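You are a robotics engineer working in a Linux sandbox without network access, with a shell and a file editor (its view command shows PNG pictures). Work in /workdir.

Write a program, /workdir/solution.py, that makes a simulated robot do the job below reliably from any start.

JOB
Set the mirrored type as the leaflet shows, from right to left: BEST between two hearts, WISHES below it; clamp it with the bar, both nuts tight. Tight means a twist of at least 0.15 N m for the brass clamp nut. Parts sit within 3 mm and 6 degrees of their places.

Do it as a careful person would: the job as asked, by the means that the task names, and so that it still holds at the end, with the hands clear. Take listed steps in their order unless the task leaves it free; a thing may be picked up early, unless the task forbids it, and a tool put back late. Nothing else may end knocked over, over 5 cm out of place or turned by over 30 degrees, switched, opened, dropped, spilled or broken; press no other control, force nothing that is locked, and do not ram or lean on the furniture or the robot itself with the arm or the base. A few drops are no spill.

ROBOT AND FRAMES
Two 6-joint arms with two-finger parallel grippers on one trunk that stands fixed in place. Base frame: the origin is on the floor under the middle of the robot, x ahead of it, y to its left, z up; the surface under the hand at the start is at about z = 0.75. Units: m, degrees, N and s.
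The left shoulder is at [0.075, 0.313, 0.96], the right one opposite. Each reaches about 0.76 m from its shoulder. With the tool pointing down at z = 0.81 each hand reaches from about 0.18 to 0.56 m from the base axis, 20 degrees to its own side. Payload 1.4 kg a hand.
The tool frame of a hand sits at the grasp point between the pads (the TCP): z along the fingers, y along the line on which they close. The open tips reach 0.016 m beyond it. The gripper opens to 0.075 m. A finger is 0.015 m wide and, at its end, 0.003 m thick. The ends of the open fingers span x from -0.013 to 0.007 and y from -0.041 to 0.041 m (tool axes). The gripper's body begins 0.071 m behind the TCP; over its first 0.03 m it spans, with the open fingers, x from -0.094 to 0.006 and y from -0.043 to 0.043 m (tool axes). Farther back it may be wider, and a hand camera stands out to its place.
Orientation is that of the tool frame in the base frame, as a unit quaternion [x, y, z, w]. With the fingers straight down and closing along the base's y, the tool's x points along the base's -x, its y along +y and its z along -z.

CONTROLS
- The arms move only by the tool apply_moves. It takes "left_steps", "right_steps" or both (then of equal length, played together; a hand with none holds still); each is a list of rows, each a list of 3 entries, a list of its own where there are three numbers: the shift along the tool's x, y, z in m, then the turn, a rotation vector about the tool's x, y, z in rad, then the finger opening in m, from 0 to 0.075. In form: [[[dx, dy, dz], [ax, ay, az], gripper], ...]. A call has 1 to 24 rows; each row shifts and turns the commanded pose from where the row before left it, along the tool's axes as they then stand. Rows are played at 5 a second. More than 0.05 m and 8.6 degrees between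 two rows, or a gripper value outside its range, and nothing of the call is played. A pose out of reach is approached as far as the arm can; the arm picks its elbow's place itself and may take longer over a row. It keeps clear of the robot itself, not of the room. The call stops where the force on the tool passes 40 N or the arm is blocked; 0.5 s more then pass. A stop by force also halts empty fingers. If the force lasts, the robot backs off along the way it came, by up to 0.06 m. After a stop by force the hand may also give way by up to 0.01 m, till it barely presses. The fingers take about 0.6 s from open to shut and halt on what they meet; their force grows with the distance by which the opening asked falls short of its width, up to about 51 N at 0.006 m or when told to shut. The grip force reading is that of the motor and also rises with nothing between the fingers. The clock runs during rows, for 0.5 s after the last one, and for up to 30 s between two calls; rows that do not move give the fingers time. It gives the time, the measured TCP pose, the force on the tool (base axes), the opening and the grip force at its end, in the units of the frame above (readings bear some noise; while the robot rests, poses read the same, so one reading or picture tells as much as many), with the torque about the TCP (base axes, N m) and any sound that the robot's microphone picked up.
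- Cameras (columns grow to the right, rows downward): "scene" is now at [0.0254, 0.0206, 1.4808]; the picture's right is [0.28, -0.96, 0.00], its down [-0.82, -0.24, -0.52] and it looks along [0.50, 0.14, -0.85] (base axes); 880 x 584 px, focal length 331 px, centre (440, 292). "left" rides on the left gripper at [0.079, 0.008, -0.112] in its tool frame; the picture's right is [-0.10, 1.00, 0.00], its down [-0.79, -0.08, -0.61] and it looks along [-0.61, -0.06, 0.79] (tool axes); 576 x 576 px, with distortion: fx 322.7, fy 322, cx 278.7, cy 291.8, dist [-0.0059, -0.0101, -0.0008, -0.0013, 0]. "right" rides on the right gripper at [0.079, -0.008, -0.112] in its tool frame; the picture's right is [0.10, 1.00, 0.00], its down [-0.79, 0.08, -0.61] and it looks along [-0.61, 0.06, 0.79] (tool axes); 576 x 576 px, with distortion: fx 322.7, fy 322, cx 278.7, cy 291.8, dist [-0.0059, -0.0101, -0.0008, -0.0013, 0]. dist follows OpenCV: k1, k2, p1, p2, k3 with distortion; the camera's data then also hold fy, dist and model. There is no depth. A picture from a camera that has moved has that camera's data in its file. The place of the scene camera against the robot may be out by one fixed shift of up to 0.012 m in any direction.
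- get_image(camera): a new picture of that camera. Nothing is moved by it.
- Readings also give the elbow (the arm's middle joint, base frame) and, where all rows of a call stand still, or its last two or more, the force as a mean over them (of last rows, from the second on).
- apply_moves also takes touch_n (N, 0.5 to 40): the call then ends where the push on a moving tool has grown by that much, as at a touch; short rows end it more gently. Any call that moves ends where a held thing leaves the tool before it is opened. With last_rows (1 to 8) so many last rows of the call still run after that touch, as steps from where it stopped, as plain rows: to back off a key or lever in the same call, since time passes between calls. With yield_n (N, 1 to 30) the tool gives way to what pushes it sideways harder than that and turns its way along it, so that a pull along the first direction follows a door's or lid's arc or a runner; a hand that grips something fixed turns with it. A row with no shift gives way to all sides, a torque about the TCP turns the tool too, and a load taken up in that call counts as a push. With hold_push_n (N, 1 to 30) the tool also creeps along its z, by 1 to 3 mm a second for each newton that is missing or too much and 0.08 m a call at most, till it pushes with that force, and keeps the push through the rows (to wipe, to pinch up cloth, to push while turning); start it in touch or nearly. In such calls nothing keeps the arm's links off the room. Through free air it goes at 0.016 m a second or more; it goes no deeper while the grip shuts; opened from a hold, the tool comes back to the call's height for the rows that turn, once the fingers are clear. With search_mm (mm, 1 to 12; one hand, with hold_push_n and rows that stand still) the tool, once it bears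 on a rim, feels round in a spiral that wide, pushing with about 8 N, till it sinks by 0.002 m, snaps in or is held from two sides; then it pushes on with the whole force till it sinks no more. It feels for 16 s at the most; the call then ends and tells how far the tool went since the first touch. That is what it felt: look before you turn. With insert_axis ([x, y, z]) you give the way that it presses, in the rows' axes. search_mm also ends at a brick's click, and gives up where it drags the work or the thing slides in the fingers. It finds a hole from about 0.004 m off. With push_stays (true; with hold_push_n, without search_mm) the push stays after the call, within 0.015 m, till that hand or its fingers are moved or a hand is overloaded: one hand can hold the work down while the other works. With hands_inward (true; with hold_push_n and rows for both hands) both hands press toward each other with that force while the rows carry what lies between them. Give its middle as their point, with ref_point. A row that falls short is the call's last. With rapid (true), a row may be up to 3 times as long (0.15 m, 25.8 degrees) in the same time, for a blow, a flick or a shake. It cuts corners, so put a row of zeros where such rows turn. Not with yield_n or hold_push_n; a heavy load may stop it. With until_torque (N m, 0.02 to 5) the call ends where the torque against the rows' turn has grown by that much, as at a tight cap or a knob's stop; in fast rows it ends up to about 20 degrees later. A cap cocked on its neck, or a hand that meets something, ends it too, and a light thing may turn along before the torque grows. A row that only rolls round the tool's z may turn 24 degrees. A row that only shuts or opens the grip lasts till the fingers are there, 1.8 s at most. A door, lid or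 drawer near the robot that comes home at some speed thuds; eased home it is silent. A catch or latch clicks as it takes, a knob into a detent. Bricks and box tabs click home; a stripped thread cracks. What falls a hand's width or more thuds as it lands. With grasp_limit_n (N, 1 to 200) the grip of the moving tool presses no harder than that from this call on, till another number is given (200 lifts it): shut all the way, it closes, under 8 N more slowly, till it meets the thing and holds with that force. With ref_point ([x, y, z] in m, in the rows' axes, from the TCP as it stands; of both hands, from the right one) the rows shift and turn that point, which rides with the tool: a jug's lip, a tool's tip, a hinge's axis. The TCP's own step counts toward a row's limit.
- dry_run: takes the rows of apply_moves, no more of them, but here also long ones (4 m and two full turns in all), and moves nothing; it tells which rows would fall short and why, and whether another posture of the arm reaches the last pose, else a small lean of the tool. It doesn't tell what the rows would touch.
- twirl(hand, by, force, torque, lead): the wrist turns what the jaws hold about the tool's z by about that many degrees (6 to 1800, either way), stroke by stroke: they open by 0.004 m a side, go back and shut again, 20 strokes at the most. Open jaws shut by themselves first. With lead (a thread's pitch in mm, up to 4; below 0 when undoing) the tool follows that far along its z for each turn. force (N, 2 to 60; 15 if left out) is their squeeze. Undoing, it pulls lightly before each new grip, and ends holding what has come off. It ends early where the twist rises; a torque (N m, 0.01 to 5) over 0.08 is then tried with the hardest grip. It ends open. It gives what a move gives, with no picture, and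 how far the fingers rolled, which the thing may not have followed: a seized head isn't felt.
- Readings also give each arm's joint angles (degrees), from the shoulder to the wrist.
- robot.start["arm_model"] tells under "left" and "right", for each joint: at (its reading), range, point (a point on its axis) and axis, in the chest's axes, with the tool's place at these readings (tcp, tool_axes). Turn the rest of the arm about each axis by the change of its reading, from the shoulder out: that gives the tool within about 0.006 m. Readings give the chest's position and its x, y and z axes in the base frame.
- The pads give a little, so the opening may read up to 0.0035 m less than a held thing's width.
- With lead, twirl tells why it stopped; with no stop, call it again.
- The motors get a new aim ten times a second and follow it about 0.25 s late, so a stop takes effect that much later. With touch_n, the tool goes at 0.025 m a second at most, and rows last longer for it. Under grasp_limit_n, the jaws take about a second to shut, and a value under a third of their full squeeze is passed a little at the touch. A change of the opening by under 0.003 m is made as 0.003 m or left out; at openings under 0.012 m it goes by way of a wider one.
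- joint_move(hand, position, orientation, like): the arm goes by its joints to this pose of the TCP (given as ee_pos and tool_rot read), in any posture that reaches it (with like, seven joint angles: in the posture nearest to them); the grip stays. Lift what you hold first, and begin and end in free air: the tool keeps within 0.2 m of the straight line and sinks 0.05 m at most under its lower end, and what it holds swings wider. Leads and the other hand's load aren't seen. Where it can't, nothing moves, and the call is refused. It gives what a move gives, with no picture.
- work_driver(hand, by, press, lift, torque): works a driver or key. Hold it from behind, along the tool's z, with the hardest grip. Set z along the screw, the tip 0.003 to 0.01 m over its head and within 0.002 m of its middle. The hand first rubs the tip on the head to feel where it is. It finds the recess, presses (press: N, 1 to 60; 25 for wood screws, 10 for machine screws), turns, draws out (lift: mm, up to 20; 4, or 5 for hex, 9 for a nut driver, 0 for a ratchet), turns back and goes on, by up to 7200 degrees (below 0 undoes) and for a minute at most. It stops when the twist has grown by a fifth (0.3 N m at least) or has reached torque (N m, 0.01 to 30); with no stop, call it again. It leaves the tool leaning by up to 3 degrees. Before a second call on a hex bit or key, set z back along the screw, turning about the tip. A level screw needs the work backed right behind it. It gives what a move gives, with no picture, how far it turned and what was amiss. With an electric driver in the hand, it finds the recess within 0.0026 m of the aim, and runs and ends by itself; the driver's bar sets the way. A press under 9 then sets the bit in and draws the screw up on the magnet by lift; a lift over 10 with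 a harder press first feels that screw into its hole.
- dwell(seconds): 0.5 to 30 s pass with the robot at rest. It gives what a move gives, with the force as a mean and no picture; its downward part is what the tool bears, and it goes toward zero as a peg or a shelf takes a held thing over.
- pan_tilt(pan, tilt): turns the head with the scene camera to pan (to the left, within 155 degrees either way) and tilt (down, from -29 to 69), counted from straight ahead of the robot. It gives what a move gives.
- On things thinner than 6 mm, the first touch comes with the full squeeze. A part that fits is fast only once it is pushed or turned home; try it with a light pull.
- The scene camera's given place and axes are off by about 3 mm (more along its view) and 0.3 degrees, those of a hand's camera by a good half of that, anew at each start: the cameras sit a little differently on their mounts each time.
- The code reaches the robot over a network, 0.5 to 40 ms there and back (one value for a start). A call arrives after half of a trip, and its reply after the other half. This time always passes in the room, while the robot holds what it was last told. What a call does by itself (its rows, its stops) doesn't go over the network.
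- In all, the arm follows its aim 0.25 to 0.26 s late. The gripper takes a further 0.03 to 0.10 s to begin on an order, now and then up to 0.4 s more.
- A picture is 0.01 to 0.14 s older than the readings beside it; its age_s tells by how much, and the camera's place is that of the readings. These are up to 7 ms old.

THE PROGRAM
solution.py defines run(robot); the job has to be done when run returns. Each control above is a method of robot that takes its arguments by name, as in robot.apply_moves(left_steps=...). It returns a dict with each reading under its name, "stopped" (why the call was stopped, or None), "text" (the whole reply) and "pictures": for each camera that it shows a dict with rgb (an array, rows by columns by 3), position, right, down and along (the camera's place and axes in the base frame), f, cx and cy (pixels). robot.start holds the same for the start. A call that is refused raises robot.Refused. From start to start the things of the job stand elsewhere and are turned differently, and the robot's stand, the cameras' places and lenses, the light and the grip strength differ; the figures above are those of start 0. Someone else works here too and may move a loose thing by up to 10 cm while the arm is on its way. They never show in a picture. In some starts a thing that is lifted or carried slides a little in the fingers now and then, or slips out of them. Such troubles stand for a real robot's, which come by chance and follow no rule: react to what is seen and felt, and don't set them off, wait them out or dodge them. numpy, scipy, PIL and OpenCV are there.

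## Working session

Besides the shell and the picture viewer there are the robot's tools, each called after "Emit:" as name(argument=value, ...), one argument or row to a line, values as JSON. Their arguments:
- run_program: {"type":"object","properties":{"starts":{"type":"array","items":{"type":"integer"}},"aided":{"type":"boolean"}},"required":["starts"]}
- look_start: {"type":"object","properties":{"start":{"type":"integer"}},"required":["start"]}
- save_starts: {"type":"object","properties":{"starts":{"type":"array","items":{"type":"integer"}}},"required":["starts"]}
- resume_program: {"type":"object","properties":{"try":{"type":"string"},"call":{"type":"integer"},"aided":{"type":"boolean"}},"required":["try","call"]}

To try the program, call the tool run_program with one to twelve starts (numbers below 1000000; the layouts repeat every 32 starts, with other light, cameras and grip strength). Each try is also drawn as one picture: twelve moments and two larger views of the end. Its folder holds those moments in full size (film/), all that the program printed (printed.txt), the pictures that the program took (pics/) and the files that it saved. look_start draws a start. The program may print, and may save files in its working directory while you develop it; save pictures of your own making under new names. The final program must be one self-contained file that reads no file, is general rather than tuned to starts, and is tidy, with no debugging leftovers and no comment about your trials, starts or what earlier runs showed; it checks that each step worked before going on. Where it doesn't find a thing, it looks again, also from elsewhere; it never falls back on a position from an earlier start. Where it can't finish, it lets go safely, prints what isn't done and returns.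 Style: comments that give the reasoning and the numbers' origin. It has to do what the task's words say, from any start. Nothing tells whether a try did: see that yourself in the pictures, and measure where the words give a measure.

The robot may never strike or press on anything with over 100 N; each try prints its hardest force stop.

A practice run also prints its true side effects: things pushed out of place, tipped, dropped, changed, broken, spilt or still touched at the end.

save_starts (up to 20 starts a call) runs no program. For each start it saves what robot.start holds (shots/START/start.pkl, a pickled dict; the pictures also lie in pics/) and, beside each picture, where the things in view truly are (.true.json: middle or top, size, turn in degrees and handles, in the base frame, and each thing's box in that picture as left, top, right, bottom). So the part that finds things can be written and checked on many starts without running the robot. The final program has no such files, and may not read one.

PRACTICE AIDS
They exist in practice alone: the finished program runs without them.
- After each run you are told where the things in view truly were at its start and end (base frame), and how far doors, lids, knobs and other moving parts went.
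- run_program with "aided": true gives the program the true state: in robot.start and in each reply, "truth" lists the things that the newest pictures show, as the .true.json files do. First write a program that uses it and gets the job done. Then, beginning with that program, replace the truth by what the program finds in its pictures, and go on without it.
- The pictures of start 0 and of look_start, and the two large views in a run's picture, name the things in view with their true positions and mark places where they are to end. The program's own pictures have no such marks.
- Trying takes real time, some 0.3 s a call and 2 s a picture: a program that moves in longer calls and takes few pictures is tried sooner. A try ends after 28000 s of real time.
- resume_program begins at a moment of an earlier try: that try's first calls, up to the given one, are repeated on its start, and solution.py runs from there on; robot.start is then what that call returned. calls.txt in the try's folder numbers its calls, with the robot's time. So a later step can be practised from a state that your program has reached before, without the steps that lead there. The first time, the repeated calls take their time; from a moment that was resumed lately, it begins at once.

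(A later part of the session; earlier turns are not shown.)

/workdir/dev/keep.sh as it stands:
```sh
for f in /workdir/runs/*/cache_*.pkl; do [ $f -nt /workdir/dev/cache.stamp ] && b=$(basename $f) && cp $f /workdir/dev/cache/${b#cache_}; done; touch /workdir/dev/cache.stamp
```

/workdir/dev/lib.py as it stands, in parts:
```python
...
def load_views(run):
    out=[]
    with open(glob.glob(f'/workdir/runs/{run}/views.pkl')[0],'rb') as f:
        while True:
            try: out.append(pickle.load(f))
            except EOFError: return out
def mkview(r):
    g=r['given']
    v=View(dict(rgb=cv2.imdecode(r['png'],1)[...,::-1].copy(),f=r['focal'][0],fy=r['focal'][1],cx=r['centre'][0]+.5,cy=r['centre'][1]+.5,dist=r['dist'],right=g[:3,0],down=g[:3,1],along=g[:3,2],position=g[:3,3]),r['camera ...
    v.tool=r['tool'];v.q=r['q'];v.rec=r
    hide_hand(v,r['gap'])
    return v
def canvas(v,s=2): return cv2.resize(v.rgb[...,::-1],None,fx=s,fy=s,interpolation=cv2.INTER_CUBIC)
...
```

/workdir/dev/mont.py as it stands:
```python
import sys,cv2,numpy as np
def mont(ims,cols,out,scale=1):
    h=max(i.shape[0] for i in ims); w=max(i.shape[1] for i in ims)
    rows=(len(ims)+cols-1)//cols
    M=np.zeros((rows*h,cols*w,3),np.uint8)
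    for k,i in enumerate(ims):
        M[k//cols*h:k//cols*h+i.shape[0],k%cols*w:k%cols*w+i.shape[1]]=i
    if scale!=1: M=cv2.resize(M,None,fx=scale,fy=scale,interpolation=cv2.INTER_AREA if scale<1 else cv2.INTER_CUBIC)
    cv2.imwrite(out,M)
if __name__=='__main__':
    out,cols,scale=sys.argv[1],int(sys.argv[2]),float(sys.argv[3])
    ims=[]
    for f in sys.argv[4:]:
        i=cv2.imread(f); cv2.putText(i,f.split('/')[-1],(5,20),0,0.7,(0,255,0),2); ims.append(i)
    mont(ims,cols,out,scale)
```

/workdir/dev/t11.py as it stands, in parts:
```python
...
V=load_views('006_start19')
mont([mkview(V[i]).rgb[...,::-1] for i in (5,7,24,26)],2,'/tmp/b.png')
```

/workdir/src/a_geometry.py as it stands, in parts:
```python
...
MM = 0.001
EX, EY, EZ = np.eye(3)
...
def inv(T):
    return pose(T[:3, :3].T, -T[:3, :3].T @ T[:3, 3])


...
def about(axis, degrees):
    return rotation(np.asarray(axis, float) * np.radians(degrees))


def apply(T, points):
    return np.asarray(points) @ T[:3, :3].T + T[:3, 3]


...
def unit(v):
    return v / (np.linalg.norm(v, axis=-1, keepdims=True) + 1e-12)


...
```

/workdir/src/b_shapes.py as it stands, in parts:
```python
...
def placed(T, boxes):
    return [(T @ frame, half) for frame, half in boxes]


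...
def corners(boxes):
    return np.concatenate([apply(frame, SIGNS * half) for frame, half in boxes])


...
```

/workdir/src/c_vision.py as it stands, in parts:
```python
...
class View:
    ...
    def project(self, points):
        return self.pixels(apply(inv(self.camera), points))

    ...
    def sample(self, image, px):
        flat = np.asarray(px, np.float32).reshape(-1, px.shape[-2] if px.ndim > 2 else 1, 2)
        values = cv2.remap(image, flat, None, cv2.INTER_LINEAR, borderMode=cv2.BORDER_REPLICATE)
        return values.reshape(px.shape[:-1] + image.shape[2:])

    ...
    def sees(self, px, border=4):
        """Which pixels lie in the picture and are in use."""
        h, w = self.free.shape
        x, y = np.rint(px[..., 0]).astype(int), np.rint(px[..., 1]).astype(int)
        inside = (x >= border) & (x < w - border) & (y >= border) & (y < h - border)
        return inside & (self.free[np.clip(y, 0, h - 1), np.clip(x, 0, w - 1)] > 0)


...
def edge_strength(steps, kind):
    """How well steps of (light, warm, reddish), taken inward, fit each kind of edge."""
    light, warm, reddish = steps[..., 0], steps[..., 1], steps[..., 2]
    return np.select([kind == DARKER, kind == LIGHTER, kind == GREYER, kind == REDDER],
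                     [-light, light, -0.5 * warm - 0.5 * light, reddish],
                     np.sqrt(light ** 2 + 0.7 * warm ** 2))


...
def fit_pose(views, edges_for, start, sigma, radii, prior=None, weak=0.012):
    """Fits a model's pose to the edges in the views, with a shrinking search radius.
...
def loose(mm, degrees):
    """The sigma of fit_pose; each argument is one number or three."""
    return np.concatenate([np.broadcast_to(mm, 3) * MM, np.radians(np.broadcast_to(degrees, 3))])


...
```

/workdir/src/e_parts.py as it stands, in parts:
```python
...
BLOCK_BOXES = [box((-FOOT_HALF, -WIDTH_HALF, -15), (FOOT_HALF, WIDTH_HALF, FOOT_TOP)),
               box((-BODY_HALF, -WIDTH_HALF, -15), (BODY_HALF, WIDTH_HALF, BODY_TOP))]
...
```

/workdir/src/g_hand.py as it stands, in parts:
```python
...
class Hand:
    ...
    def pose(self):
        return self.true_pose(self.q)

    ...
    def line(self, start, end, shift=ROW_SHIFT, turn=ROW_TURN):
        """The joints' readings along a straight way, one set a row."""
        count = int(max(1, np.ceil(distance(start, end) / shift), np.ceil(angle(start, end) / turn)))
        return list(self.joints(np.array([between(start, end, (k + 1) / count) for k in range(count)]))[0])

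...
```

Emit:
run_program(
  starts=[0,1,2,3,4,5,6,7,8,10,13,14],
  aided=true,
)

```text
start 0: the program ran to its end; ended at 51 s after 46 calls; force stops 0; side effects: none; picture: runs/014_start0/film.png
truly, at the start (base frame, m): heart type block middle [0.367, 0.367, 0.76], turned 137.0 degrees; letter b type block middle [0.557, -0.202, 0.774], turned 0.0 degrees; letter e type block middle [0.519, 0.284, 0.774], turned 43.0 degrees; letter s type block middle [0.357, -0.13, 0.765], turned -133.0 degrees; letter t type block middle [0.448, 0.399, 0.76], turned -176.0 degrees; heart type block middle [0.254, -0.139, 0.765], turned -60.0 degrees; letter w type block middle [0.567, 0.391, 0.76], turned 109.0 degrees; letter i type block middle [0.439, -0.214, 0.774], turned -100.0 degrees; letter s type block middle [0.394, -0.264, 0.774], turned 16.0 degrees; letter h type block middle [0.451, -0.287, 0.774], turned 69.0 degrees; letter e type block middle [0.549, 0.22, 0.774], turned -90.0 degrees; letter s type block middle [0.364, 0.301, 0.76], turned -14.0 degrees; clamp bar middle [0.551, 0.04, 0.771], turned -90.0 degrees; brass clamp nut middle [0.499, -0.152, 0.764], turned 17.0 degrees; brass clamp nut middle [0.424, -0.169, 0.764], turned -164.0 degrees; letter a type block middle [0.489, 0.33, 0.774], turned -90.0 degrees
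truly, at the end (base frame, m): heart type block middle [0.367, 0.367, 0.76], turned 137.0 degrees; letter b type block middle [0.557, -0.202, 0.774], turned 0.0 degrees; letter e type block middle [0.519, 0.284, 0.774], turned 43.0 degrees; letter s type block middle [0.357, -0.13, 0.765], turned -133.0 degrees; letter t type block middle [0.448, 0.399, 0.76], turned -176.0 degrees; heart type block middle [0.254, -0.139, 0.765], turned -60.0 degrees; letter w type block middle [0.567, 0.391, 0.76], turned 109.0 degrees; letter i type block middle [0.439, -0.214, 0.774], turned -100.0 degrees; letter s type block middle [0.394, -0.264, 0.774], turned 16.0 degrees; letter h type block middle [0.451, -0.287, 0.774], turned 69.0 degrees; letter e type block middle [0.549, 0.22, 0.774], turned -90.0 degrees; letter s type block middle [0.364, 0.301, 0.76], turned -14.0 degrees; clamp bar middle [0.551, 0.04, 0.771], turned -90.0 degrees; brass clamp nut middle [0.499, -0.152, 0.764], turned 17.0 degrees; brass clamp nut middle [0.424, -0.169, 0.764], turned -164.0 degrees; letter a type block middle [0.489, 0.33, 0.774], turned -90.0 degrees

start 1: the program ran to its end; ended at 113 s after 81 calls; force stops 0; side effects: none; picture: runs/014_start1/film.png
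truly, at the start (base frame, m): heart type block middle [0.428, 0.391, 0.76], turned -54.0 degrees; letter b type block middle [0.283, -0.138, 0.765], turned 76.0 degrees; letter e type block middle [0.478, 0.399, 0.76], turned -45.0 degrees; letter s type block middle [0.457, -0.2, 0.774], turned -20.0 degrees; letter t type block middle [0.533, 0.31, 0.774], turned 25.0 degrees; heart type block middle [0.554, -0.192, 0.774], turned 18.0 degrees; letter w type block middle [0.54, 0.396, 0.76], turned -19.0 degrees; letter i type block middle [0.336, -0.197, 0.765], turned -63.0 degrees; letter s type block middle [0.353, -0.142, 0.765], turned 65.0 degrees; letter h type block middle [0.451, -0.139, 0.774], turned 180.0 degrees; letter e type block middle [0.604, 0.181, 0.76], turned -120.0 degrees; letter s type block middle [0.427, 0.302, 0.774], turned 22.0 degrees; clamp bar middle [0.551, 0.04, 0.771], turned -90.0 degrees; brass clamp nut middle [0.513, -0.144, 0.764], turned -68.0 degrees; brass clamp nut middle [0.264, -0.246, 0.755], turned -175.0 degrees; letter n type block middle [0.429, 0.22, 0.774], turned -90.0 degrees
truly, at the end (base frame, m): heart type block middle [0.428, 0.391, 0.76], turned -54.0 degrees; letter b type block middle [0.283, -0.138, 0.765], turned 76.0 degrees; letter e type block middle [0.478, 0.399, 0.76], turned -45.0 degrees; letter s type block middle [0.457, -0.2, 0.774], turned -20.0 degrees; letter t type block middle [0.533, 0.31, 0.774], turned 25.0 degrees; heart type block middle [0.554, -0.192, 0.774], turned 18.0 degrees; letter w type block middle [0.54, 0.396, 0.76], turned -19.0 degrees; letter i type block middle [0.336, -0.197, 0.765], turned -63.0 degrees; letter s type block middle [0.353, -0.142,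 0.765], turned 65.0 degrees; letter h type block middle [0.451, -0.139, 0.774], turned 180.0 degrees; letter e type block middle [0.604, 0.181, 0.76], turned -120.0 degrees; letter s type block middle [0.427, 0.302, 0.774], turned 22.0 degrees; clamp bar middle [0.551, 0.04, 0.771], turned -90.0 degrees; brass clamp nut middle [0.513, -0.144, 0.764], turned -68.0 degrees; brass clamp nut middle [0.264, -0.246, 0.755], turned -175.0 degrees; letter a type block middle [0.489, 0.33, 0.774], turned -90.0 degrees

start 2: the program ran to its end; ended at 120 s after 83 calls; force stops 0; side effects: none; picture: runs/014_start2/film.png
truly, at the start (base frame, m): heart type block middle [0.422, 0.283, 0.774], turned 77.0 degrees; letter b type block middle [0.349, -0.221, 0.765], turned -31.0 degrees; letter e type block middle [0.355, 0.216, 0.76], turned 157.0 degrees; letter s type block middle [0.535, -0.185, 0.774], turned 26.0 degrees; letter t type block middle [0.552, 0.247, 0.774], turned 170.0 degrees; heart type block middle [0.537, -0.264, 0.774], turned 47.0 degrees; letter w type block middle [0.501, 0.396, 0.76], turned 60.0 degrees; letter i type block middle [0.252, -0.128, 0.765], turned 14.0 degrees; letter s type block middle [0.386, -0.317, 0.76], turned -157.0 degrees; letter h type block middle [0.465, -0.32, 0.76], turned -63.0 degrees; letter e type block middle [0.565, 0.327, 0.774], turned -6.0 degrees; letter s type block middle [0.357, 0.383, 0.764], turned 61.0 degrees; clamp bar middle [0.551, 0.04, 0.771], turned -90.0 degrees; brass clamp nut middle [0.419, -0.187, 0.764], turned -41.0 degrees; brass clamp nut middle [0.378, -0.122, 0.762], turned 90.0 degrees; letter n type block middle [0.429, 0.22, 0.774], turned -90.0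 degrees
truly, at the end (base frame, m): heart type block middle [0.422, 0.283, 0.774], turned 77.0 degrees; letter b type block middle [0.349, -0.221, 0.765], turned -31.0 degrees; letter e type block middle [0.355, 0.216, 0.76], turned 157.0 degrees; letter s type block middle [0.535, -0.185, 0.774], turned 26.0 degrees; letter t type block middle [0.552, 0.247, 0.774], turned 170.0 degrees; heart type block middle [0.537, -0.264, 0.774], turned 47.0 degrees; letter w type block middle [0.501, 0.396, 0.76], turned 60.0 degrees; letter i type block middle [0.252, -0.128, 0.765], turned 14.0 degrees; letter s type block middle [0.386, -0.317, 0.76], turned -157.0 degrees; letter h type block middle [0.465, -0.32, 0.76], turned -63.0 degrees; letter e type block middle [0.565, 0.327, 0.774], turned -6.0 degrees; letter s type block middle [0.357, 0.383, 0.764], turned 61.0 degrees; clamp bar middle [0.551, 0.04, 0.771], turned -90.0 degrees; brass clamp nut middle [0.419, -0.187, 0.764], turned -41.0 degrees; brass clamp nut middle [0.378, -0.122, 0.762], turned 90.0 degrees; letter a type block middle [0.489, 0.33, 0.774], turned -90.0 degrees

start 3: the program ran to its end; ended at 54 s after 48 calls; force stops 0; side effects: none; picture: runs/014_start3/film.png
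truly, at the start (base frame, m): heart type block middle [0.479, 0.275, 0.774], turned -90.0 degrees; letter b type block middle [0.449, -0.174, 0.774], turned -165.0 degrees; letter e type block middle [0.591, 0.349, 0.774], turned -79.0 degrees; letter s type block middle [0.506, -0.249, 0.774], turned -98.0 degrees; letter t type block middle [0.67, 0.082, 0.76], turned -80.0 degrees; heart type block middle [0.358, -0.132, 0.765], turned 86.0 degrees; letter i type block middle [0.519, -0.203, 0.774], turned 33.0 degrees; letter s type block middle [0.518, -0.302, 0.77], turned -28.0 degrees; letter h type block middle [0.572, -0.309, 0.769], turned -136.0 degrees; letter e type block middle [0.451, 0.32, 0.774], turned 33.0 degrees; letter s type block middle [0.441, 0.368, 0.774], turned -176.0 degrees; clamp bar middle [0.601, 0.04, 0.771], turned -90.0 degrees; brass clamp nut middle [0.351, -0.213, 0.755], turned -132.0 degrees; brass clamp nut middle [0.46, -0.221, 0.764], turned 24.0 degrees; letter n type block middle [0.479, 0.22, 0.774], turned -90.0 degrees; steel type chase middle [0.505, 0.04, 0.775], turned -90.0 degrees
truly, at the end (base frame, m): heart type block middle [0.479, 0.275, 0.774], turned -90.0 degrees; letter b type block middle [0.449, -0.174, 0.774], turned -165.0 degrees; letter e type block middle [0.591, 0.349, 0.774], turned -79.0 degrees; letter s type block middle [0.506, -0.249, 0.774], turned -98.0 degrees; letter t type block middle [0.67, 0.082, 0.76], turned -80.0 degrees; heart type block middle [0.358, -0.132, 0.765], turned 86.0 degrees; letter w type block middle [0.611, 0.272, 0.774], turned 130.0 degrees; letter i type block middle [0.519, -0.203, 0.774], turned 33.0 degrees; letter s type block middle [0.518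, -0.302, 0.77], turned -28.0 degrees; letter h type block middle [0.572, -0.309, 0.769], turned -136.0 degrees; letter e type block middle [0.451, 0.32, 0.774], turned 33.0 degrees; letter s type block middle [0.441, 0.368, 0.774], turned -176.0 degrees; clamp bar middle [0.601, 0.04, 0.771], turned -90.0 degrees; brass clamp nut middle [0.351, -0.213, 0.755], turned -132.0 degrees; brass clamp nut middle [0.46, -0.221, 0.764], turned 24.0 degrees; letter a type block middle [0.539, 0.33, 0.774], turned -90.0 degrees
truly, parts that move: desk top right drawer slides from 0 (shut) to 330 (open) mm: 0 at the start, 0 to 0 on the way, 0 at the end

start 4: the program ran to its end; ended at 122 s after 84 calls; force stops 0; side effects: none; picture: runs/014_start4/film.png
truly, at the start (base frame, m): heart type block middle [0.413, 0.298, 0.76], turned -36.0 degrees; letter b type block middle [0.605, -0.307, 0.765], turned -83.0 degrees; letter e type block middle [0.568, 0.397, 0.76], turned -104.0 degrees; letter s type block middle [0.52, -0.196, 0.774], turned 80.0 degrees; letter t type block middle [0.454, 0.382, 0.77], turned 9.0 degrees; heart type block middle [0.51, -0.307, 0.769], turned -19.0 degrees; letter i type block middle [0.408, -0.133, 0.76], turned -175.0 degrees; letter s type block middle [0.567, -0.202, 0.774], turned 12.0 degrees; letter h type block middle [0.386, -0.218, 0.765], turned 64.0 degrees; clamp bar middle [0.601, 0.04, 0.771], turned -90.0 degrees; brass clamp nut middle [0.47, -0.274, 0.764], turned -178.0 degrees; brass clamp nut middle [0.312, -0.2, 0.755], turned 158.0 degrees; letter n type block middle [0.479, 0.22, 0.774], turned -90.0 degrees; steel type chase middle [0.505, 0.04, 0.775], turned -90.0 degrees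; letter f type block middle [0.539, 0.22, 0.774], turned -90.0 degrees; wood type board middle [0.535, 0.04, 0.758], turned -90.0 degrees
truly, at the end (base frame, m): heart type block middle [0.413, 0.298, 0.76], turned -36.0 degrees; letter b type block middle [0.605, -0.307, 0.765], turned -83.0 degrees; letter e type block middle [0.568, 0.397, 0.76], turned -104.0 degrees; letter s type block middle [0.52, -0.196, 0.774], turned 80.0 degrees; letter t type block middle [0.454, 0.382, 0.77], turned 9.0 degrees; heart type block middle [0.51, -0.307, 0.769], turned -19.0 degrees; letter w type block middle [0.594, 0.318, 0.774], turned -10.0 degrees; letter i type block middle [0.408, -0.133, 0.76], turned -175.0 degrees; letter s type block middle [0.567, -0.202, 0.774], turned 12.0 degrees; letter h type block middle [0.386, -0.218, 0.765], turned 64.0 degrees; letter e type block middle [0.493, 0.325, 0.774], turned 0.0 degrees; letter s type block middle [0.501, 0.278, 0.774], turned -115.0 degrees; clamp bar middle [0.601, 0.04, 0.771], turned -90.0 degrees; brass clamp nut middle [0.47, -0.274, 0.764], turned -178.0 degrees; brass clamp nut middle [0.312, -0.2, 0.755], turned 158.0 degrees; letter a type block middle [0.539, 0.33, 0.774], turned -90.0 degrees
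truly, parts that move: desk top left drawer slides from 0 (shut) to 330 (open) mm: 0 at the start, 0 to 0 on the way, 0 at the end; desk top right drawer slides from 0 (shut) to 330 (open) mm: 0 at the start, 0 to 0 on the way, 0 at the end

start 5: the program ran to its end; ended at 116 s after 83 calls; force stops 0; side effects: none; picture: runs/014_start5/film.png
truly, at the start (base frame, m): letter b type block middle [0.373, -0.139, 0.769], turned -105.0 degrees; letter s type block middle [0.49, -0.162, 0.774], turned 176.0 degrees; heart type block middle [0.489, -0.309, 0.765], turned 47.0 degrees; letter w type block middle [0.515, 0.399, 0.76], turned -58.0 degrees; letter i type block middle [0.395, -0.271, 0.774], turned 119.0 degrees; letter s type block middle [0.314, -0.134, 0.765], turned 83.0 degrees; letter h type block middle [0.455, -0.255, 0.774], turned 0.0 degrees; letter e type block middle [0.549, 0.22, 0.774], turned -90.0 degrees; letter s type block middle [0.392, 0.305, 0.774], turned -114.0 degrees; clamp bar middle [0.551, 0.04, 0.771], turned -90.0 degrees; brass clamp nut middle [0.553, -0.305, 0.755], turned 176.0 degrees; brass clamp nut middle [0.503, -0.223, 0.764], turned 52.0 degrees; letter n type block middle [0.429, 0.22, 0.774], turned -90.0 degrees; steel type chase middle [0.455, 0.04, 0.775], turned -90.0 degrees; letter f type block middle [0.489, 0.22, 0.774], turned -90.0 degrees; wood type board middle [0.485, 0.04, 0.758], turned -90.0 degrees
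truly, at the end (base frame, m): heart type block middle [0.473, 0.258, 0.774], turned -81.0 degrees; letter b type block middle [0.373, -0.139, 0.769], turned -105.0 degrees; letter e type block middle [0.549, 0.33, 0.774], turned -90.0 degrees; letter s type block middle [0.49, -0.162, 0.774], turned 176.0 degrees; letter t type block middle [0.523, 0.288, 0.774], turned -157.0 degrees; heart type block middle [0.489, -0.309, 0.765], turned 47.0 degrees; letter w type block middle [0.515, 0.399, 0.76], turned -58.0 degrees; letter i type block middle [0.395, -0.271, 0.774], turned 119.0 degrees; letter s type block middle [0.314, -0.134, 0.765], turned 83.0 degrees; letter h type block middle [0.455, -0.255, 0.774], turned 0.0 degrees; letter e type block middle [0.549, 0.22, 0.774], turned -90.0 degrees; letter s type block middle [0.392, 0.305, 0.774], turned -114.0 degrees; clamp bar middle [0.551, 0.04, 0.771], turned -90.0 degrees; brass clamp nut middle [0.553, -0.305, 0.755], turned 176.0 degrees; brass clamp nut middle [0.503, -0.223, 0.764], turned 52.0 degrees; letter a type block middle [0.489, 0.33, 0.774], turned -90.0 degrees

start 6: the program ran to its end; ended at 123 s after 81 calls; force stops 0; side effects: none; picture: runs/014_start6/film.png
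truly, at the start (base frame, m): heart type block middle [0.393, 0.268, 0.774], turned -42.0 degrees; letter e type block middle [0.537, 0.273, 0.774], turned -175.0 degrees; letter s type block middle [0.421, -0.147, 0.774], turned -140.0 degrees; letter t type block middle [0.507, 0.383, 0.77], turned 139.0 degrees; heart type block middle [0.479, -0.253, 0.774], turned -176.0 degrees; letter w type block middle [0.402, 0.416, 0.764], turned 9.0 degrees; letter i type block middle [0.372, -0.284, 0.769], turned -114.0 degrees; letter s type block middle [0.489, -0.14, 0.774], turned -90.0 degrees; letter h type block middle [0.335, -0.193, 0.765], turned 91.0 degrees; letter e type block middle [0.549, 0.22, 0.774], turned -90.0 degrees; letter s type block middle [0.48, 0.265, 0.774], turned -100.0 degrees; clamp bar middle [0.551, 0.04, 0.771], turned -90.0 degrees; brass clamp nut middle [0.416, -0.238, 0.764], turned 100.0 degrees; brass clamp nut middle [0.477, -0.308, 0.755], turned -27.0 degrees; steel type chase middle [0.455, 0.04, 0.775], turned -90.0 degrees; wood type board middle [0.485, 0.04, 0.758], turned -90.0 degrees
truly, at the end (base frame, m): heart type block middle [0.393, 0.268, 0.774], turned -42.0 degrees; letter b type block middle [0.532, -0.196, 0.774], turned 134.0 degrees; letter e type block middle [0.537, 0.273, 0.774], turned -175.0 degrees; letter s type block middle [0.421, -0.147, 0.774], turned -140.0 degrees; letter t type block middle [0.507, 0.383, 0.77], turned 139.0 degrees; heart type block middle [0.479, -0.253, 0.774], turned -176.0 degrees; letter w type block middle [0.402, 0.416, 0.764], turned 9.0 degrees; letter i type block middle [0.372, -0.284, 0.769], turned -114.0 degrees; letter s type block middle [0.489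, -0.14, 0.774], turned -90.0 degrees; letter h type block middle [0.335, -0.193, 0.765], turned 91.0 degrees; letter e type block middle [0.549, 0.22, 0.774], turned -90.0 degrees; letter s type block middle [0.48, 0.265, 0.774], turned -100.0 degrees; clamp bar middle [0.551, 0.04, 0.771], turned -90.0 degrees; brass clamp nut middle [0.416, -0.238, 0.764], turned 100.0 degrees; brass clamp nut middle [0.477, -0.308, 0.755], turned -27.0 degrees; letter a type block middle [0.489, 0.33, 0.774], turned -90.0 degrees

start 7: the program ran to its end; ended at 114 s after 80 calls; force stops 0; side effects: none; picture: runs/014_start7/film.png
truly, at the start (base frame, m): heart type block middle [0.436, 0.352, 0.774], turned 5.0 degrees; letter b type block middle [0.404, -0.279, 0.774], turned -79.0 degrees; letter e type block middle [0.519, 0.408, 0.764], turned -164.0 degrees; letter s type block middle [0.516, -0.155, 0.774], turned 115.0 degrees; letter t type block middle [0.558, 0.279, 0.774], turned 85.0 degrees; heart type block middle [0.375, -0.197, 0.77], turned 113.0 degrees; letter w type block middle [0.488, 0.261, 0.774], turned -93.0 degrees; letter i type block middle [0.228, -0.132, 0.765], turned -160.0 degrees; letter s type block middle [0.409, -0.124, 0.774], turned -153.0 degrees; letter h type block middle [0.545, -0.215, 0.774], turned 138.0 degrees; letter e type block middle [0.532, 0.232, 0.774], turned 88.0 degrees; letter s type block middle [0.363, 0.334, 0.76], turned -21.0 degrees; clamp bar middle [0.551, 0.04, 0.771], turned -90.0 degrees; brass clamp nut middle [0.452, -0.31, 0.755], turned 107.0 degrees; brass clamp nut middle [0.511, -0.288, 0.764], turned -49.0 degrees; letter a type block middle [0.489, 0.33, 0.774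], turned -90.0 degrees
truly, at the end (base frame, m): heart type block middle [0.436, 0.352, 0.774], turned 5.0 degrees; letter b type block middle [0.404, -0.279, 0.774], turned -79.0 degrees; letter e type block middle [0.519, 0.408, 0.764], turned -164.0 degrees; letter s type block middle [0.516, -0.155, 0.774], turned 115.0 degrees; letter t type block middle [0.558, 0.279, 0.774], turned 85.0 degrees; heart type block middle [0.375, -0.197, 0.77], turned 113.0 degrees; letter w type block middle [0.488, 0.261, 0.774], turned -93.0 degrees; letter i type block middle [0.228, -0.132, 0.765], turned -160.0 degrees; letter s type block middle [0.409, -0.124, 0.774], turned -153.0 degrees; letter h type block middle [0.545, -0.215, 0.774], turned 138.0 degrees; letter e type block middle [0.532, 0.232, 0.774], turned 88.0 degrees; letter s type block middle [0.363, 0.334, 0.76], turned -21.0 degrees; clamp bar middle [0.551, 0.04, 0.771], turned -90.0 degrees; brass clamp nut middle [0.452, -0.31, 0.755], turned 107.0 degrees; brass clamp nut middle [0.511, -0.288, 0.764], turned -49.0 degrees; letter a type block middle [0.489, 0.33, 0.774], turned -90.0 degrees

start 8: the program ran to its end; ended at 126 s after 82 calls; force stops 0; side effects: none; picture: runs/014_start8/film.png
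truly, at the start (base frame, m): heart type block middle [0.484, 0.374, 0.765], turned 67.0 degrees; letter b type block middle [0.502, -0.185, 0.774], turned 159.0 degrees; letter e type block middle [0.586, 0.331, 0.77], turned 38.0 degrees; letter s type block middle [0.599, -0.19, 0.774], turned -90.0 degrees; letter t type block middle [0.567, 0.232, 0.774], turned 28.0 degrees; heart type block middle [0.573, -0.235, 0.774], turned 46.0 degrees; letter w type block middle [0.526, 0.316, 0.774], turned 104.0 degrees; letter i type block middle [0.48, -0.315, 0.774], turned -15.0 degrees; letter s type block middle [0.477, -0.251, 0.774], turned -95.0 degrees; letter h type block middle [0.394, -0.266, 0.765], turned 152.0 degrees; letter e type block middle [0.599, 0.17, 0.774], turned -90.0 degrees; letter s type block middle [0.479, 0.28, 0.774], turned -90.0 degrees; clamp bar middle [0.601, -0.01, 0.771], turned -90.0 degrees; brass clamp nut middle [0.353, -0.186, 0.755], turned -1.0 degrees; brass clamp nut middle [0.574, -0.319, 0.764], turned 134.0 degrees; desk top left drawer middle [0.462, 0.539, 0.636], slid to 0.0 (shut 0.0, open 0.33)
truly, at the end (base frame, m): heart type block middle [0.484, 0.374, 0.765], turned 67.0 degrees; letter b type block middle [0.502, -0.185, 0.774], turned 159.0 degrees; letter e type block middle [0.586, 0.331, 0.77], turned 38.0 degrees; letter s type block middle [0.599, -0.19, 0.774], turned -90.0 degrees; letter t type block middle [0.567, 0.232, 0.774], turned 28.0 degrees; heart type block middle [0.573, -0.235, 0.774], turned 46.0 degrees; letter w type block middle [0.526, 0.316, 0.774], turned 104.0 degrees; letter i type block middle [0.48, -0.315, 0.774], turned -15.0 degrees; letter s type block middle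 [0.477, -0.251, 0.774], turned -95.0 degrees; letter h type block middle [0.394, -0.266, 0.765], turned 152.0 degrees; letter e type block middle [0.599, 0.17, 0.774], turned -90.0 degrees; letter s type block middle [0.479, 0.28, 0.774], turned -90.0 degrees; clamp bar middle [0.601, -0.01, 0.771], turned -90.0 degrees; brass clamp nut middle [0.353, -0.186, 0.755], turned -1.0 degrees; brass clamp nut middle [0.574, -0.319, 0.764], turned 134.0 degrees; letter a type block middle [0.539, 0.28, 0.774], turned -90.0 degrees
truly, parts that move: desk top left drawer slides from 0 (shut) to 330 (open) mm: 0 at the start, 0 to 0 on the way, 0 at the end; desk top right drawer slides from 0 (shut) to 330 (open) mm: 0 at the start, 0 to 0 on the way, 0 at the end

start 10: the program ran to its end; ended at 115 s after 82 calls; force stops 0; side effects: none; picture: runs/014_start10/film.png
truly, at the start (base frame, m): letter b type block middle [0.519, -0.144, 0.774], turned 107.0 degrees; letter e type block middle [0.457, 0.446, 0.76], turned -107.0 degrees; letter s type block middle [0.553, -0.252, 0.77], turned 31.0 degrees; heart type block middle [0.378, -0.206, 0.765], turned -45.0 degrees; letter i type block middle [0.525, -0.19, 0.774], turned -2.0 degrees; letter s type block middle [0.496, -0.077, 0.774], turned 139.0 degrees; letter h type block middle [0.597, -0.082, 0.774], turned 66.0 degrees; letter e type block middle [0.599, 0.27, 0.774], turned -90.0 degrees; letter s type block middle [0.527, 0.432, 0.77], turned -145.0 degrees; clamp bar middle [0.601, 0.09, 0.771], turned -90.0 degrees; brass clamp nut middle [0.384, -0.106, 0.755], turned 132.0 degrees; brass clamp nut middle [0.3, -0.077, 0.755], turned 93.0 degrees; letter n type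 block middle [0.479, 0.27, 0.774], turned -90.0 degrees; steel type chase middle [0.505, 0.09, 0.775], turned -90.0 degrees; letter f type block middle [0.539, 0.27, 0.774], turned -90.0 degrees; desk top right drawer middle [0.462, -0.462, 0.636], slid to 0.0 (shut 0.0, open 0.33)
truly, at the end (base frame, m): heart type block middle [0.495, 0.334, 0.774], turned -83.0 degrees; letter b type block middle [0.519, -0.144, 0.774], turned 107.0 degrees; letter e type block middle [0.457, 0.446, 0.76], turned -107.0 degrees; letter s type block middle [0.553, -0.252, 0.77], turned 31.0 degrees; letter t type block middle [0.599, 0.433, 0.77], turned -22.0 degrees; heart type block middle [0.378, -0.206, 0.765], turned -45.0 degrees; letter w type block middle [0.594, 0.375, 0.774], turned -179.0 degrees; letter i type block middle [0.525, -0.19, 0.774], turned -2.0 degrees; letter s type block middle [0.496, -0.077, 0.774], turned 139.0 degrees; letter h type block middle [0.597, -0.082, 0.774], turned 66.0 degrees; letter e type block middle [0.599, 0.27, 0.774], turned -90.0 degrees; letter s type block middle [0.527, 0.432, 0.77], turned -145.0 degrees; clamp bar middle [0.601, 0.09, 0.771], turned -90.0 degrees; brass clamp nut middle [0.384, -0.106, 0.755], turned 132.0 degrees; brass clamp nut middle [0.3, -0.077, 0.755], turned 93.0 degrees; letter n type block middle [0.479, 0.27, 0.774], turned -90.0 degrees
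truly, parts that move: desk top right drawer slides from 0 (shut) to 330 (open) mm: 0 at the start, 0 to 0 on the way, 0 at the end; desk top left drawer slides from 0 (shut) to 330 (open) mm: 0 at the start, 0 to 0 on the way, 0 at the end

start 13: the program ran to its end; ended at 121 s after 79 calls; force stops 0; side effects: none; picture: runs/014_start13/film.png
truly, at the start (base frame, m): heart type block middle [0.357, 0.243, 0.76], turned -156.0 degrees; letter b type block middle [0.435, -0.216, 0.774], turned -95.0 degrees; letter e type block middle [0.553, 0.38, 0.771], turned 145.0 degrees; letter s type block middle [0.318, -0.202, 0.765], turned 119.0 degrees; letter t type block middle [0.554, 0.303, 0.774], turned 149.0 degrees; heart type block middle [0.488, -0.124, 0.774], turned 150.0 degrees; letter w type block middle [0.478, 0.398, 0.76], turned -55.0 degrees; letter i type block middle [0.345, -0.143, 0.765], turned -4.0 degrees; letter s type block middle [0.442, -0.285, 0.774], turned 97.0 degrees; letter h type block middle [0.543, -0.155, 0.774], turned -22.0 degrees; letter e type block middle [0.56, 0.253, 0.774], turned -56.0 degrees; letter s type block middle [0.444, 0.399, 0.76], turned 18.0 degrees; clamp bar middle [0.551, 0.04, 0.771], turned -90.0 degrees; brass clamp nut middle [0.385, -0.286, 0.761], turned 158.0 degrees; brass clamp nut middle [0.524, -0.286, 0.764], turned 98.0 degrees; letter n type block middle [0.429, 0.22, 0.774], turned -90.0 degrees
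truly, at the end (base frame, m): heart type block middle [0.357, 0.243, 0.76], turned -156.0 degrees; letter b type block middle [0.435, -0.216, 0.774], turned -95.0 degrees; letter e type block middle [0.553, 0.38, 0.771], turned 145.0 degrees; letter s type block middle [0.318, -0.202, 0.765], turned 119.0 degrees; letter t type block middle [0.554, 0.303, 0.774], turned 149.0 degrees; heart type block middle [0.488, -0.124, 0.774], turned 150.0 degrees; letter w type block middle [0.478, 0.398, 0.76], turned -55.0 degrees; letter i type block middle [0.345, -0.143, 0.765], turned -4.0 degrees; letter s type block middle [0.442, -0.285, 0.774], turned 97.0 degrees; letter h type block middle [0.543, -0.155, 0.774], turned -22.0 degrees; letter e type block middle [0.56, 0.253, 0.774], turned -56.0 degrees; letter s type block middle [0.444, 0.399, 0.76], turned 18.0 degrees; clamp bar middle [0.551, 0.04, 0.771], turned -90.0 degrees; brass clamp nut middle [0.385, -0.286, 0.761], turned 158.0 degrees; brass clamp nut middle [0.524, -0.286, 0.764], turned 98.0 degrees; letter a type block middle [0.489, 0.33, 0.774], turned -90.0 degrees

start 14: the program ran to its end; ended at 120 s after 82 calls; force stops 0; side effects: none; picture: runs/014_start14/film.png
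truly, at the start (base frame, m): heart type block middle [0.461, 0.26, 0.774], turned 104.0 degrees; letter b type block middle [0.45, -0.174, 0.774], turned 28.0 degrees; letter e type block middle [0.541, 0.226, 0.774], turned 62.0 degrees; letter s type block middle [0.426, -0.272, 0.77], turned -132.0 degrees; letter t type block middle [0.6, 0.137, 0.774], turned 90.0 degrees; heart type block middle [0.544, -0.293, 0.774], turned 66.0 degrees; letter w type block middle [0.417, 0.335, 0.76], turned 118.0 degrees; letter i type block middle [0.413, -0.349, 0.76], turned 78.0 degrees; letter s type block middle [0.517, -0.172, 0.774], turned 74.0 degrees; letter h type block middle [0.546, -0.234, 0.774], turned -134.0 degrees; letter e type block middle [0.405, 0.225, 0.76], turned -96.0 degrees; letter s type block middle [0.548, 0.346, 0.76], turned 134.0 degrees; clamp bar middle [0.601, -0.01, 0.771], turned -90.0 degrees; brass clamp nut middle [0.598, -0.303, 0.764], turned 44.0 degrees; brass clamp nut middle [0.482, -0.23, 0.764], turned 133.0 degrees; letter n type block middle [0.479, 0.17, 0.774], turned -90.0 degrees
truly, at the end (base frame, m): heart type block middle [0.461, 0.26, 0.774], turned 104.0 degrees; letter b type block middle [0.45, -0.174, 0.774], turned 28.0 degrees; letter e type block middle [0.541, 0.226, 0.774], turned 62.0 degrees; letter s type block middle [0.426, -0.272, 0.77], turned -132.0 degrees; letter t type block middle [0.6, 0.137, 0.774], turned 90.0 degrees; heart type block middle [0.544, -0.293, 0.774], turned 66.0 degrees; letter w type block middle [0.417, 0.335, 0.76], turned 118.0 degrees; letter i type block middle [0.413, -0.349, 0.76], turned 78.0 degrees; letter s type block middle [0.517, -0.172, 0.774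], turned 74.0 degrees; letter h type block middle [0.546, -0.234, 0.774], turned -134.0 degrees; letter e type block middle [0.405, 0.225, 0.76], turned -96.0 degrees; letter s type block middle [0.548, 0.346, 0.76], turned 134.0 degrees; clamp bar middle [0.601, -0.01, 0.771], turned -90.0 degrees; brass clamp nut middle [0.598, -0.303, 0.764], turned 44.0 degrees; brass clamp nut middle [0.482, -0.23, 0.764], turned 133.0 degrees; letter a type block middle [0.539, 0.28, 0.774], turned -90.0 degrees
truly, parts that move: desk top left drawer slides from 0 (shut) to 330 (open) mm: 0 at the start, 0 to 0 on the way, 0 at the end
```

```bash
cd /workdir/dev; sh keep.sh; ls cache | wc -l; cat >> lib.py <<'E'
CH=np.array([(.455,.04),(.505,.04),(.505,-.01),(.505,-.11),(.505,.09),(.455,.09),(.555,-.06)])
def dataset(run):
    R=load_views(run);C=pickle.load(open(f'/workdir/runs/{run}/C.pkl','rb'))['C']
    off=np.append(C[:2,3]-CH[np.argmin(np.linalg.norm(CH-C[:2,3],axis=1))],0)
    T={}
    s=int(run.split('start')[1])%32
    ts=[t for c in ('scene','left','right') for t in json.load(open(f'/workdir/shots/{s}/pics/000_{c}.true.json'))['things']]+[t for r in R for t in r['truth'] or []]
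    for t in ts:
        if 'size' in t and ('block' in t['name'] or 'nut' in t['name']):
            t=dict(t);t['p']=np.array(t['centre'])+off;t['short']=t['name'].replace(' type block','').replace('letter ','').replace('brass clamp ','')
            if not any(u['name']==t['name'] and np.linalg.norm(u['p']-t['p'])<.004 for u in T.values()): T[len(T)]=t
    return [r for r in R if r['tag']=='survey'],C,list(T.values())
SURVEYS=['014_start%d'%s for s in (0,1,2,3,4,5,6,7,8,10,13,14)]
E
cat > t28.py <<'E'
from lib import *
g=(np.arange(-70,70)+.5)*0.2*MM
P=np.stack(np.broadcast_arrays(-g[:,None],-g[None,:],0.015),-1)
S={}
for run in SURVEYS:
    R,C,TR=dataset(run);V=[mkview(r) for r in R]
    for t in TR:
        if t['tilt']!=0 or t['short']=='nut': continue
        T0=pose(about(EZ,t['yaw']+90),t['p'])
        for v in V:
            px=v.project(corners(placed(T0,BLOCK_BOXES)));d=v.camera[:3,3]-t['p']
            if not v.sees(px).all() or np.linalg.norm(d)>.27 or unit(d)[2]<.85: continue
            maps=None
            T,share,n=fit_pose([v],block_edges,T0,loose((3,3,1),(.3,.3,1)),(5,4,3,2,2))
            if share<.75: continue
            im=v.sample(v.rgb.astype(np.float32),v.project(apply(T,P)))
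            S.setdefault(t['short'],[]).append(im)
pickle.dump(S,open('/tmp/glyphs.pkl','wb'))
print({k:len(v) for k,v in S.items()})
E
python3 t28.py; cat > t29.py <<'E'
from lib import *
S=pickle.load(open('/tmp/glyphs.pkl','rb'));ims=[];M={}
for k,L in S.items():
    G=np.array([i[...,1]/np.percentile(i[20:120,25:115,1],75) for i in L],np.float32);m=G.mean(0)
    for it in range(3):
        A=[];Ws=[]
        mask=np.zeros((140,140),np.uint8);mask[16:124,22:118]=1
        for i in G:
            try: cc,W=cv2.findTransformECC(m,i,np.eye(2,3,dtype=np.float32),cv2.MOTION_EUCLIDEAN,(3,40,1e-4),mask,5)
            except cv2.error: continue
            if cc>.8: A.append(i);Ws.append(W)
        Wm=np.median(Ws,0);Wi=np.linalg.inv(np.vstack([Wm,[0,0,1]]))
        m=np.mean([cv2.warpAffine(i,(W@Wi).astype(np.float32),(140,140),flags=cv2.INTER_LINEAR|cv2.WARP_INVERSE_MAP,borderMode=cv2.BORDER_REPLICATE) for i,W in zip(A,Ws)],0)
    M[k]=m
    im=cv2.cvtColor(np.clip(cv2.resize(m,None,fx=3,fy=3,interpolation=cv2.INTER_CUBIC)*220,0,255).astype(np.uint8),cv2.COLOR_GRAY2BGR)
    for q in range(-10,11,5): cv2.line(im,(210+q*15,0),(210+q*15,420),(0,120,0),1);cv2.line(im,(0,210+q*15),(420,210+q*15),(0,120,0),1)
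    ims.append(im)
pickle.dump(M,open('glyph_means.pkl','wb'))
mont(ims,4,'/tmp/a.png')
E
python3 t29.py
```

```text
14
{'e': 15, 'h': 9, 'a': 14, 'f': 23, 'b': 14, 's': 30, 'heart': 21, 'i': 12, 'n': 13, 'w': 4, 't': 3}
```

View /tmp/a.png

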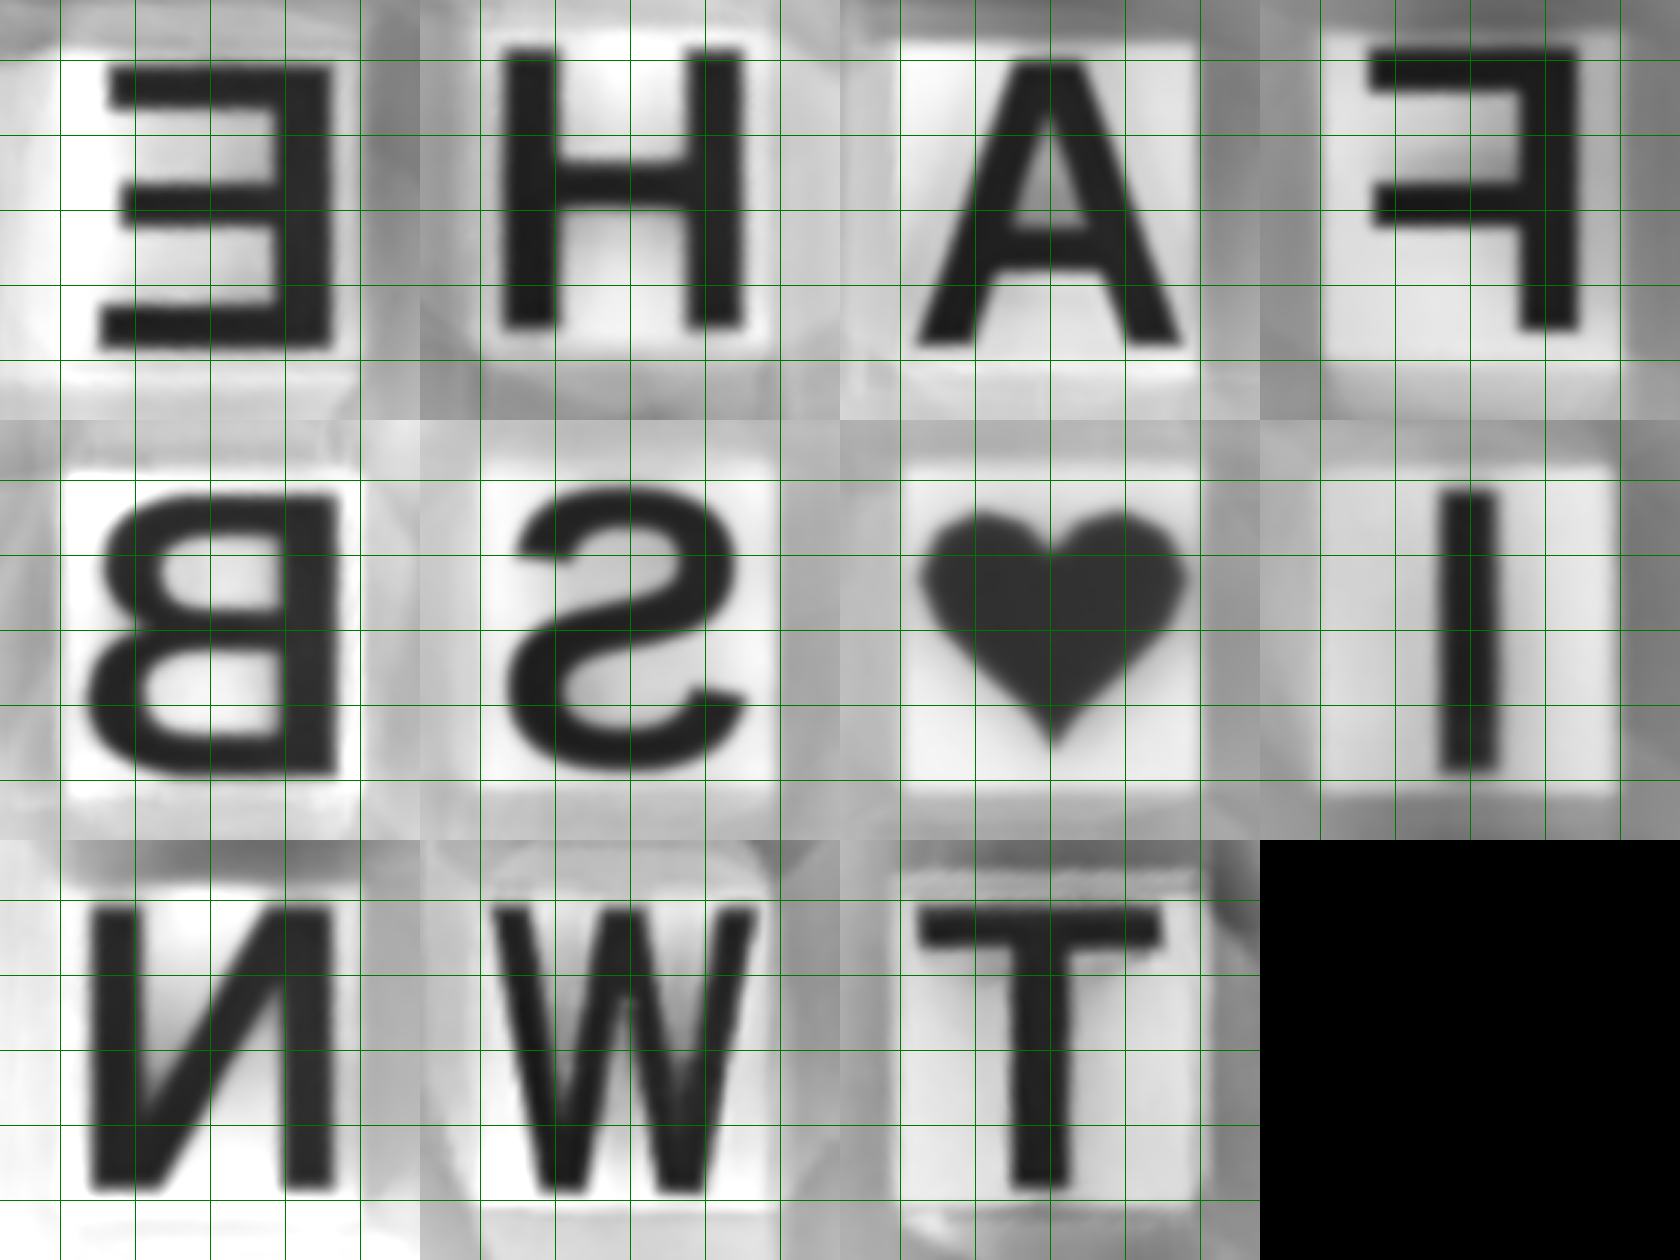

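```bash
cd /workdir/dev; cat > t30.py <<'E'
from lib import *
M=pickle.load(open('glyph_means.pkl','rb'));ims=[]
for k in ['heart','b','e','s','t','w','i','h','a','f','n']:
    m=cv2.resize(M[k],None,fx=4,fy=4,interpolation=cv2.INTER_CUBIC)
    lo=np.percentile(m[100:460,100:460],5)
    bg=cv2.GaussianBlur(cv2.dilate(m,np.ones((41,41),np.uint8)),(0,0),6)
    b=((m<lo+0.47*(np.maximum(bg,.7)-lo))&(m<.56)).astype(np.uint8);b[:55]=0;b[-55:]=0;b[:,:70]=0;b[:,-70:]=0
    cs,hi=cv2.findContours(b,cv2.RETR_CCOMP,cv2.CHAIN_APPROX_NONE);cs=[c for c in cs if cv2.contourArea(c)>1500]
    a=np.concatenate(cs)[:,0];mid=(a.min(0)+a.max(0))/2
    out=[((cv2.approxPolyDP(c,5.0,True)[:,0]-mid)*[.05,-.05]).round(1) for c in cs]
    print(k,(a.max(0)-a.min(0))*.05,[' '.join('%g,%g'%tuple(p+0.0) for p in o) for o in out])
E
python3 t30.py
```

```text
heart [17.35 15.05] ['-5.2,7.4 -7.2,6.4 -7.8,5.7 -8.7,3.6 -8.2,1.6 -6.7,-0.9 0.2,-7.5 7.7,0.1 8.7,2.8 8.5,4.3 7.4,6.3 5,7.5 2.2,7 0.1,5.3 -2.2,6.9']
b [16.5 18.6] ['-5.6,8 -6.8,6.3 -7.1,4.2 -6.4,2.4 -5,0.6 -7.2,-1.1 -7.9,-2.4 -8.2,-4.9 -7.2,-7 -5.2,-8.5 -2.4,-9.2 7.9,-9 8.2,4.6 8,9 7.2,9.3 -1.9,9.2', '-4.4,-2.8 -3.8,-1.8 -2.2,-1 3.8,-1 4.4,-1.8 4.4,-6 3.8,-6.5 -0.6,-6.7 -3,-6.3 -4.4,-5', '-3.3,5.2 -2.7,6.1 -0.8,6.7 3.9,6.6 4.5,5.4 4.5,2.3 3.6,1.7 -1.7,2 -3.3,3.4']
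e [15.35 18.9 ] ['-6.8,9.2 -7,7.2 -6.5,6.6 3.2,6.6 3.8,6.1 3.9,2.2 3.6,1.7 -5.7,1.5 -6.3,0.8 -6.3,-0.4 -5.7,-1.2 3.4,-1.4 3.8,-2 3.9,-5.9 3.2,-6.5 -7.3,-6.7 -7.6,-9 -7.1,-9.3 -2.9,-9.5 7.4,-9.2 7.7,-6.8 7.5,9.1 1.8,9.5']
s [15.55 18.75] ['-4.2,8.8 -6.4,7.1 -7,5.8 -6.7,4.9 -4.2,4.5 -2.1,6.4 0.9,6.8 2.8,6.2 3.4,5.4 3.6,4.2 3.2,3.3 2.3,2.6 -3.9,1 -6.3,-0.4 -7.1,-1.3 -7.7,-3 -7.3,-6.2 -5.7,-8.1 -3.2,-9.1 1.9,-9.3 5,-8.5 7,-6.8 7.8,-5.2 7.6,-4.6 4.8,-4.1 3.4,-5.7 2.3,-6.4 -0.6,-6.7 -3.3,-5.8 -4,-4.9 -4.1,-3.8 -3.8,-3 -2.4,-1.9 3.2,-0.5 5.6,0.7 6.6,1.8 7.1,3.3 7.1,5.4 6.6,6.8 5.1,8.2 2.3,9.2 -1.5,9.3']
t [16.15 18.85] ['-7.8,9.3 -8.1,8.1 -7.6,6.7 -2.3,6.8 -1.9,6.4 -1.9,-8.7 -1.3,-9.4 1.5,-9.3 1.9,-8.8 1.9,6 2.8,6.6 7.5,6.6 8.1,7.1 7.7,9.3']
w [17.35 18.95] ['-8.5,9.4 -8.1,4.7 -5.4,-9.1 -3.2,-9.4 -2.5,-8.8 -1.5,-4.6 -1.1,-0.5 0,2.6 0.6,1.1 2.3,-9 2.9,-9.4 5,-9.4 6.2,-4.9 8.6,9 8.1,9.4 6.4,9.1 4.8,-0.1 3.9,-1.1 3.5,-1.1 2.7,0.9 1.4,8.9 1,9.3 -1.2,9.3 -2.1,6.8 -3.3,-1.3 -4.1,-2.7 -4.7,-1.3 -6.4,9.2']
i [ 3.9 18.7] ['-1.2,9.4 -1.8,8.8 -1.9,7.6 -1.8,-8.8 -1.2,-9.4 1.6,-9.1 1.8,-8.2 1.8,8.8 1.2,9.3']
h [15.9 18.6] ['-7.6,9.1 -7.8,8.5 -7.8,-9 -5.2,-9.3 -4.4,-9 -4.2,-2 -3.7,-1.3 -2,-1.1 3.7,-1.5 4.3,-3.1 4.4,-9 7.6,-9 8,-6.1 7.7,9 5.2,9.2 4.4,8.8 4.3,3.2 3.9,2.1 2.7,1.8 -3.8,1.9 -4.2,2.5 -4.5,9 -5.7,9.3']
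a [17.15 18.9 ] ['-2,9.4 -2.6,8.6 -8.5,-9.2 -5.3,-9.4 -3.9,-5.5 -3.1,-4.6 2.9,-4.6 3.6,-5 5.3,-9.2 8.5,-9.3 7.9,-6.6 2.3,9 1.8,9.4', '-0.2,5.2 0.3,5 2.3,-1.2 2,-1.6 -1.3,-1.6 -2.2,-1.1 -1.7,1.6']
f [13.9  18.95] ['-6.6,9.2 -7,7.2 -6.5,6.5 2.6,6.5 3.1,5.9 2.8,0.7 -6.2,0.3 -6.6,-0.4 -6.5,-2.3 2.6,-2.5 3.2,-3.5 3.2,-9.1 4.4,-9.5 6.8,-9.3 6.8,9 5,9.5']
n [16.  18.7] ['7.5,9.2 4.2,9.4 3.4,8.8 -2.2,-0.8 -4,-3.1 -4.4,-2.5 -4.7,-0.4 -4.8,8.6 -5.2,9.3 -7.8,9 -8,-6 -7.6,-9.2 -4.1,-9.4 -3.4,-9 3.4,2.7 4.1,3.4 4.6,2.8 4.8,-8.8 5.4,-9.4 7.8,-9 8,6.4 7.8,8.7']
```

```bash
cd /workdir/dev; cat > t31.py <<'E'
from lib import *
ims=[]
for run in ['014_start0','014_start2','014_start13','014_start5']:
    R,C,TR=dataset(run);V=[mkview(r) for r in R]
    for t in TR:
        if t['short']!='nut': continue
        L=[v for v in V if v.sees(v.project(t['p'][None]),30).all()][:3]
        for v in L:
            x,y=np.rint(v.project(t['p'])).astype(int)
            ims.append(cv2.resize(v.rgb[y-28:y+28,x-28:x+28,::-1],None,fx=4,fy=4,interpolation=cv2.INTER_CUBIC))
mont(ims,6,'/tmp/a.png')
R,C,TR=dataset('014_start2');ims=[]
for r in (R[2],R[6],R[12],R[15]):
    v=mkview(r);gx,gy=(cv2.Sobel(v.channels, cv2.CV_32F, *d, scale=0.125) for d in ((1, 0), (0, 1)))
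    s=np.hypot(edge_strength(gx,np.array(0)),edge_strength(gy,np.array(0)))
    ims+=[canvas(v,1)[:300],cv2.cvtColor(np.clip(s*255/.06,0,255).astype(np.uint8),cv2.COLOR_GRAY2BGR)[:300]]
mont(ims,2,'/tmp/b.png',1.3)
E
python3 t31.py
```

```text
(no output)
```

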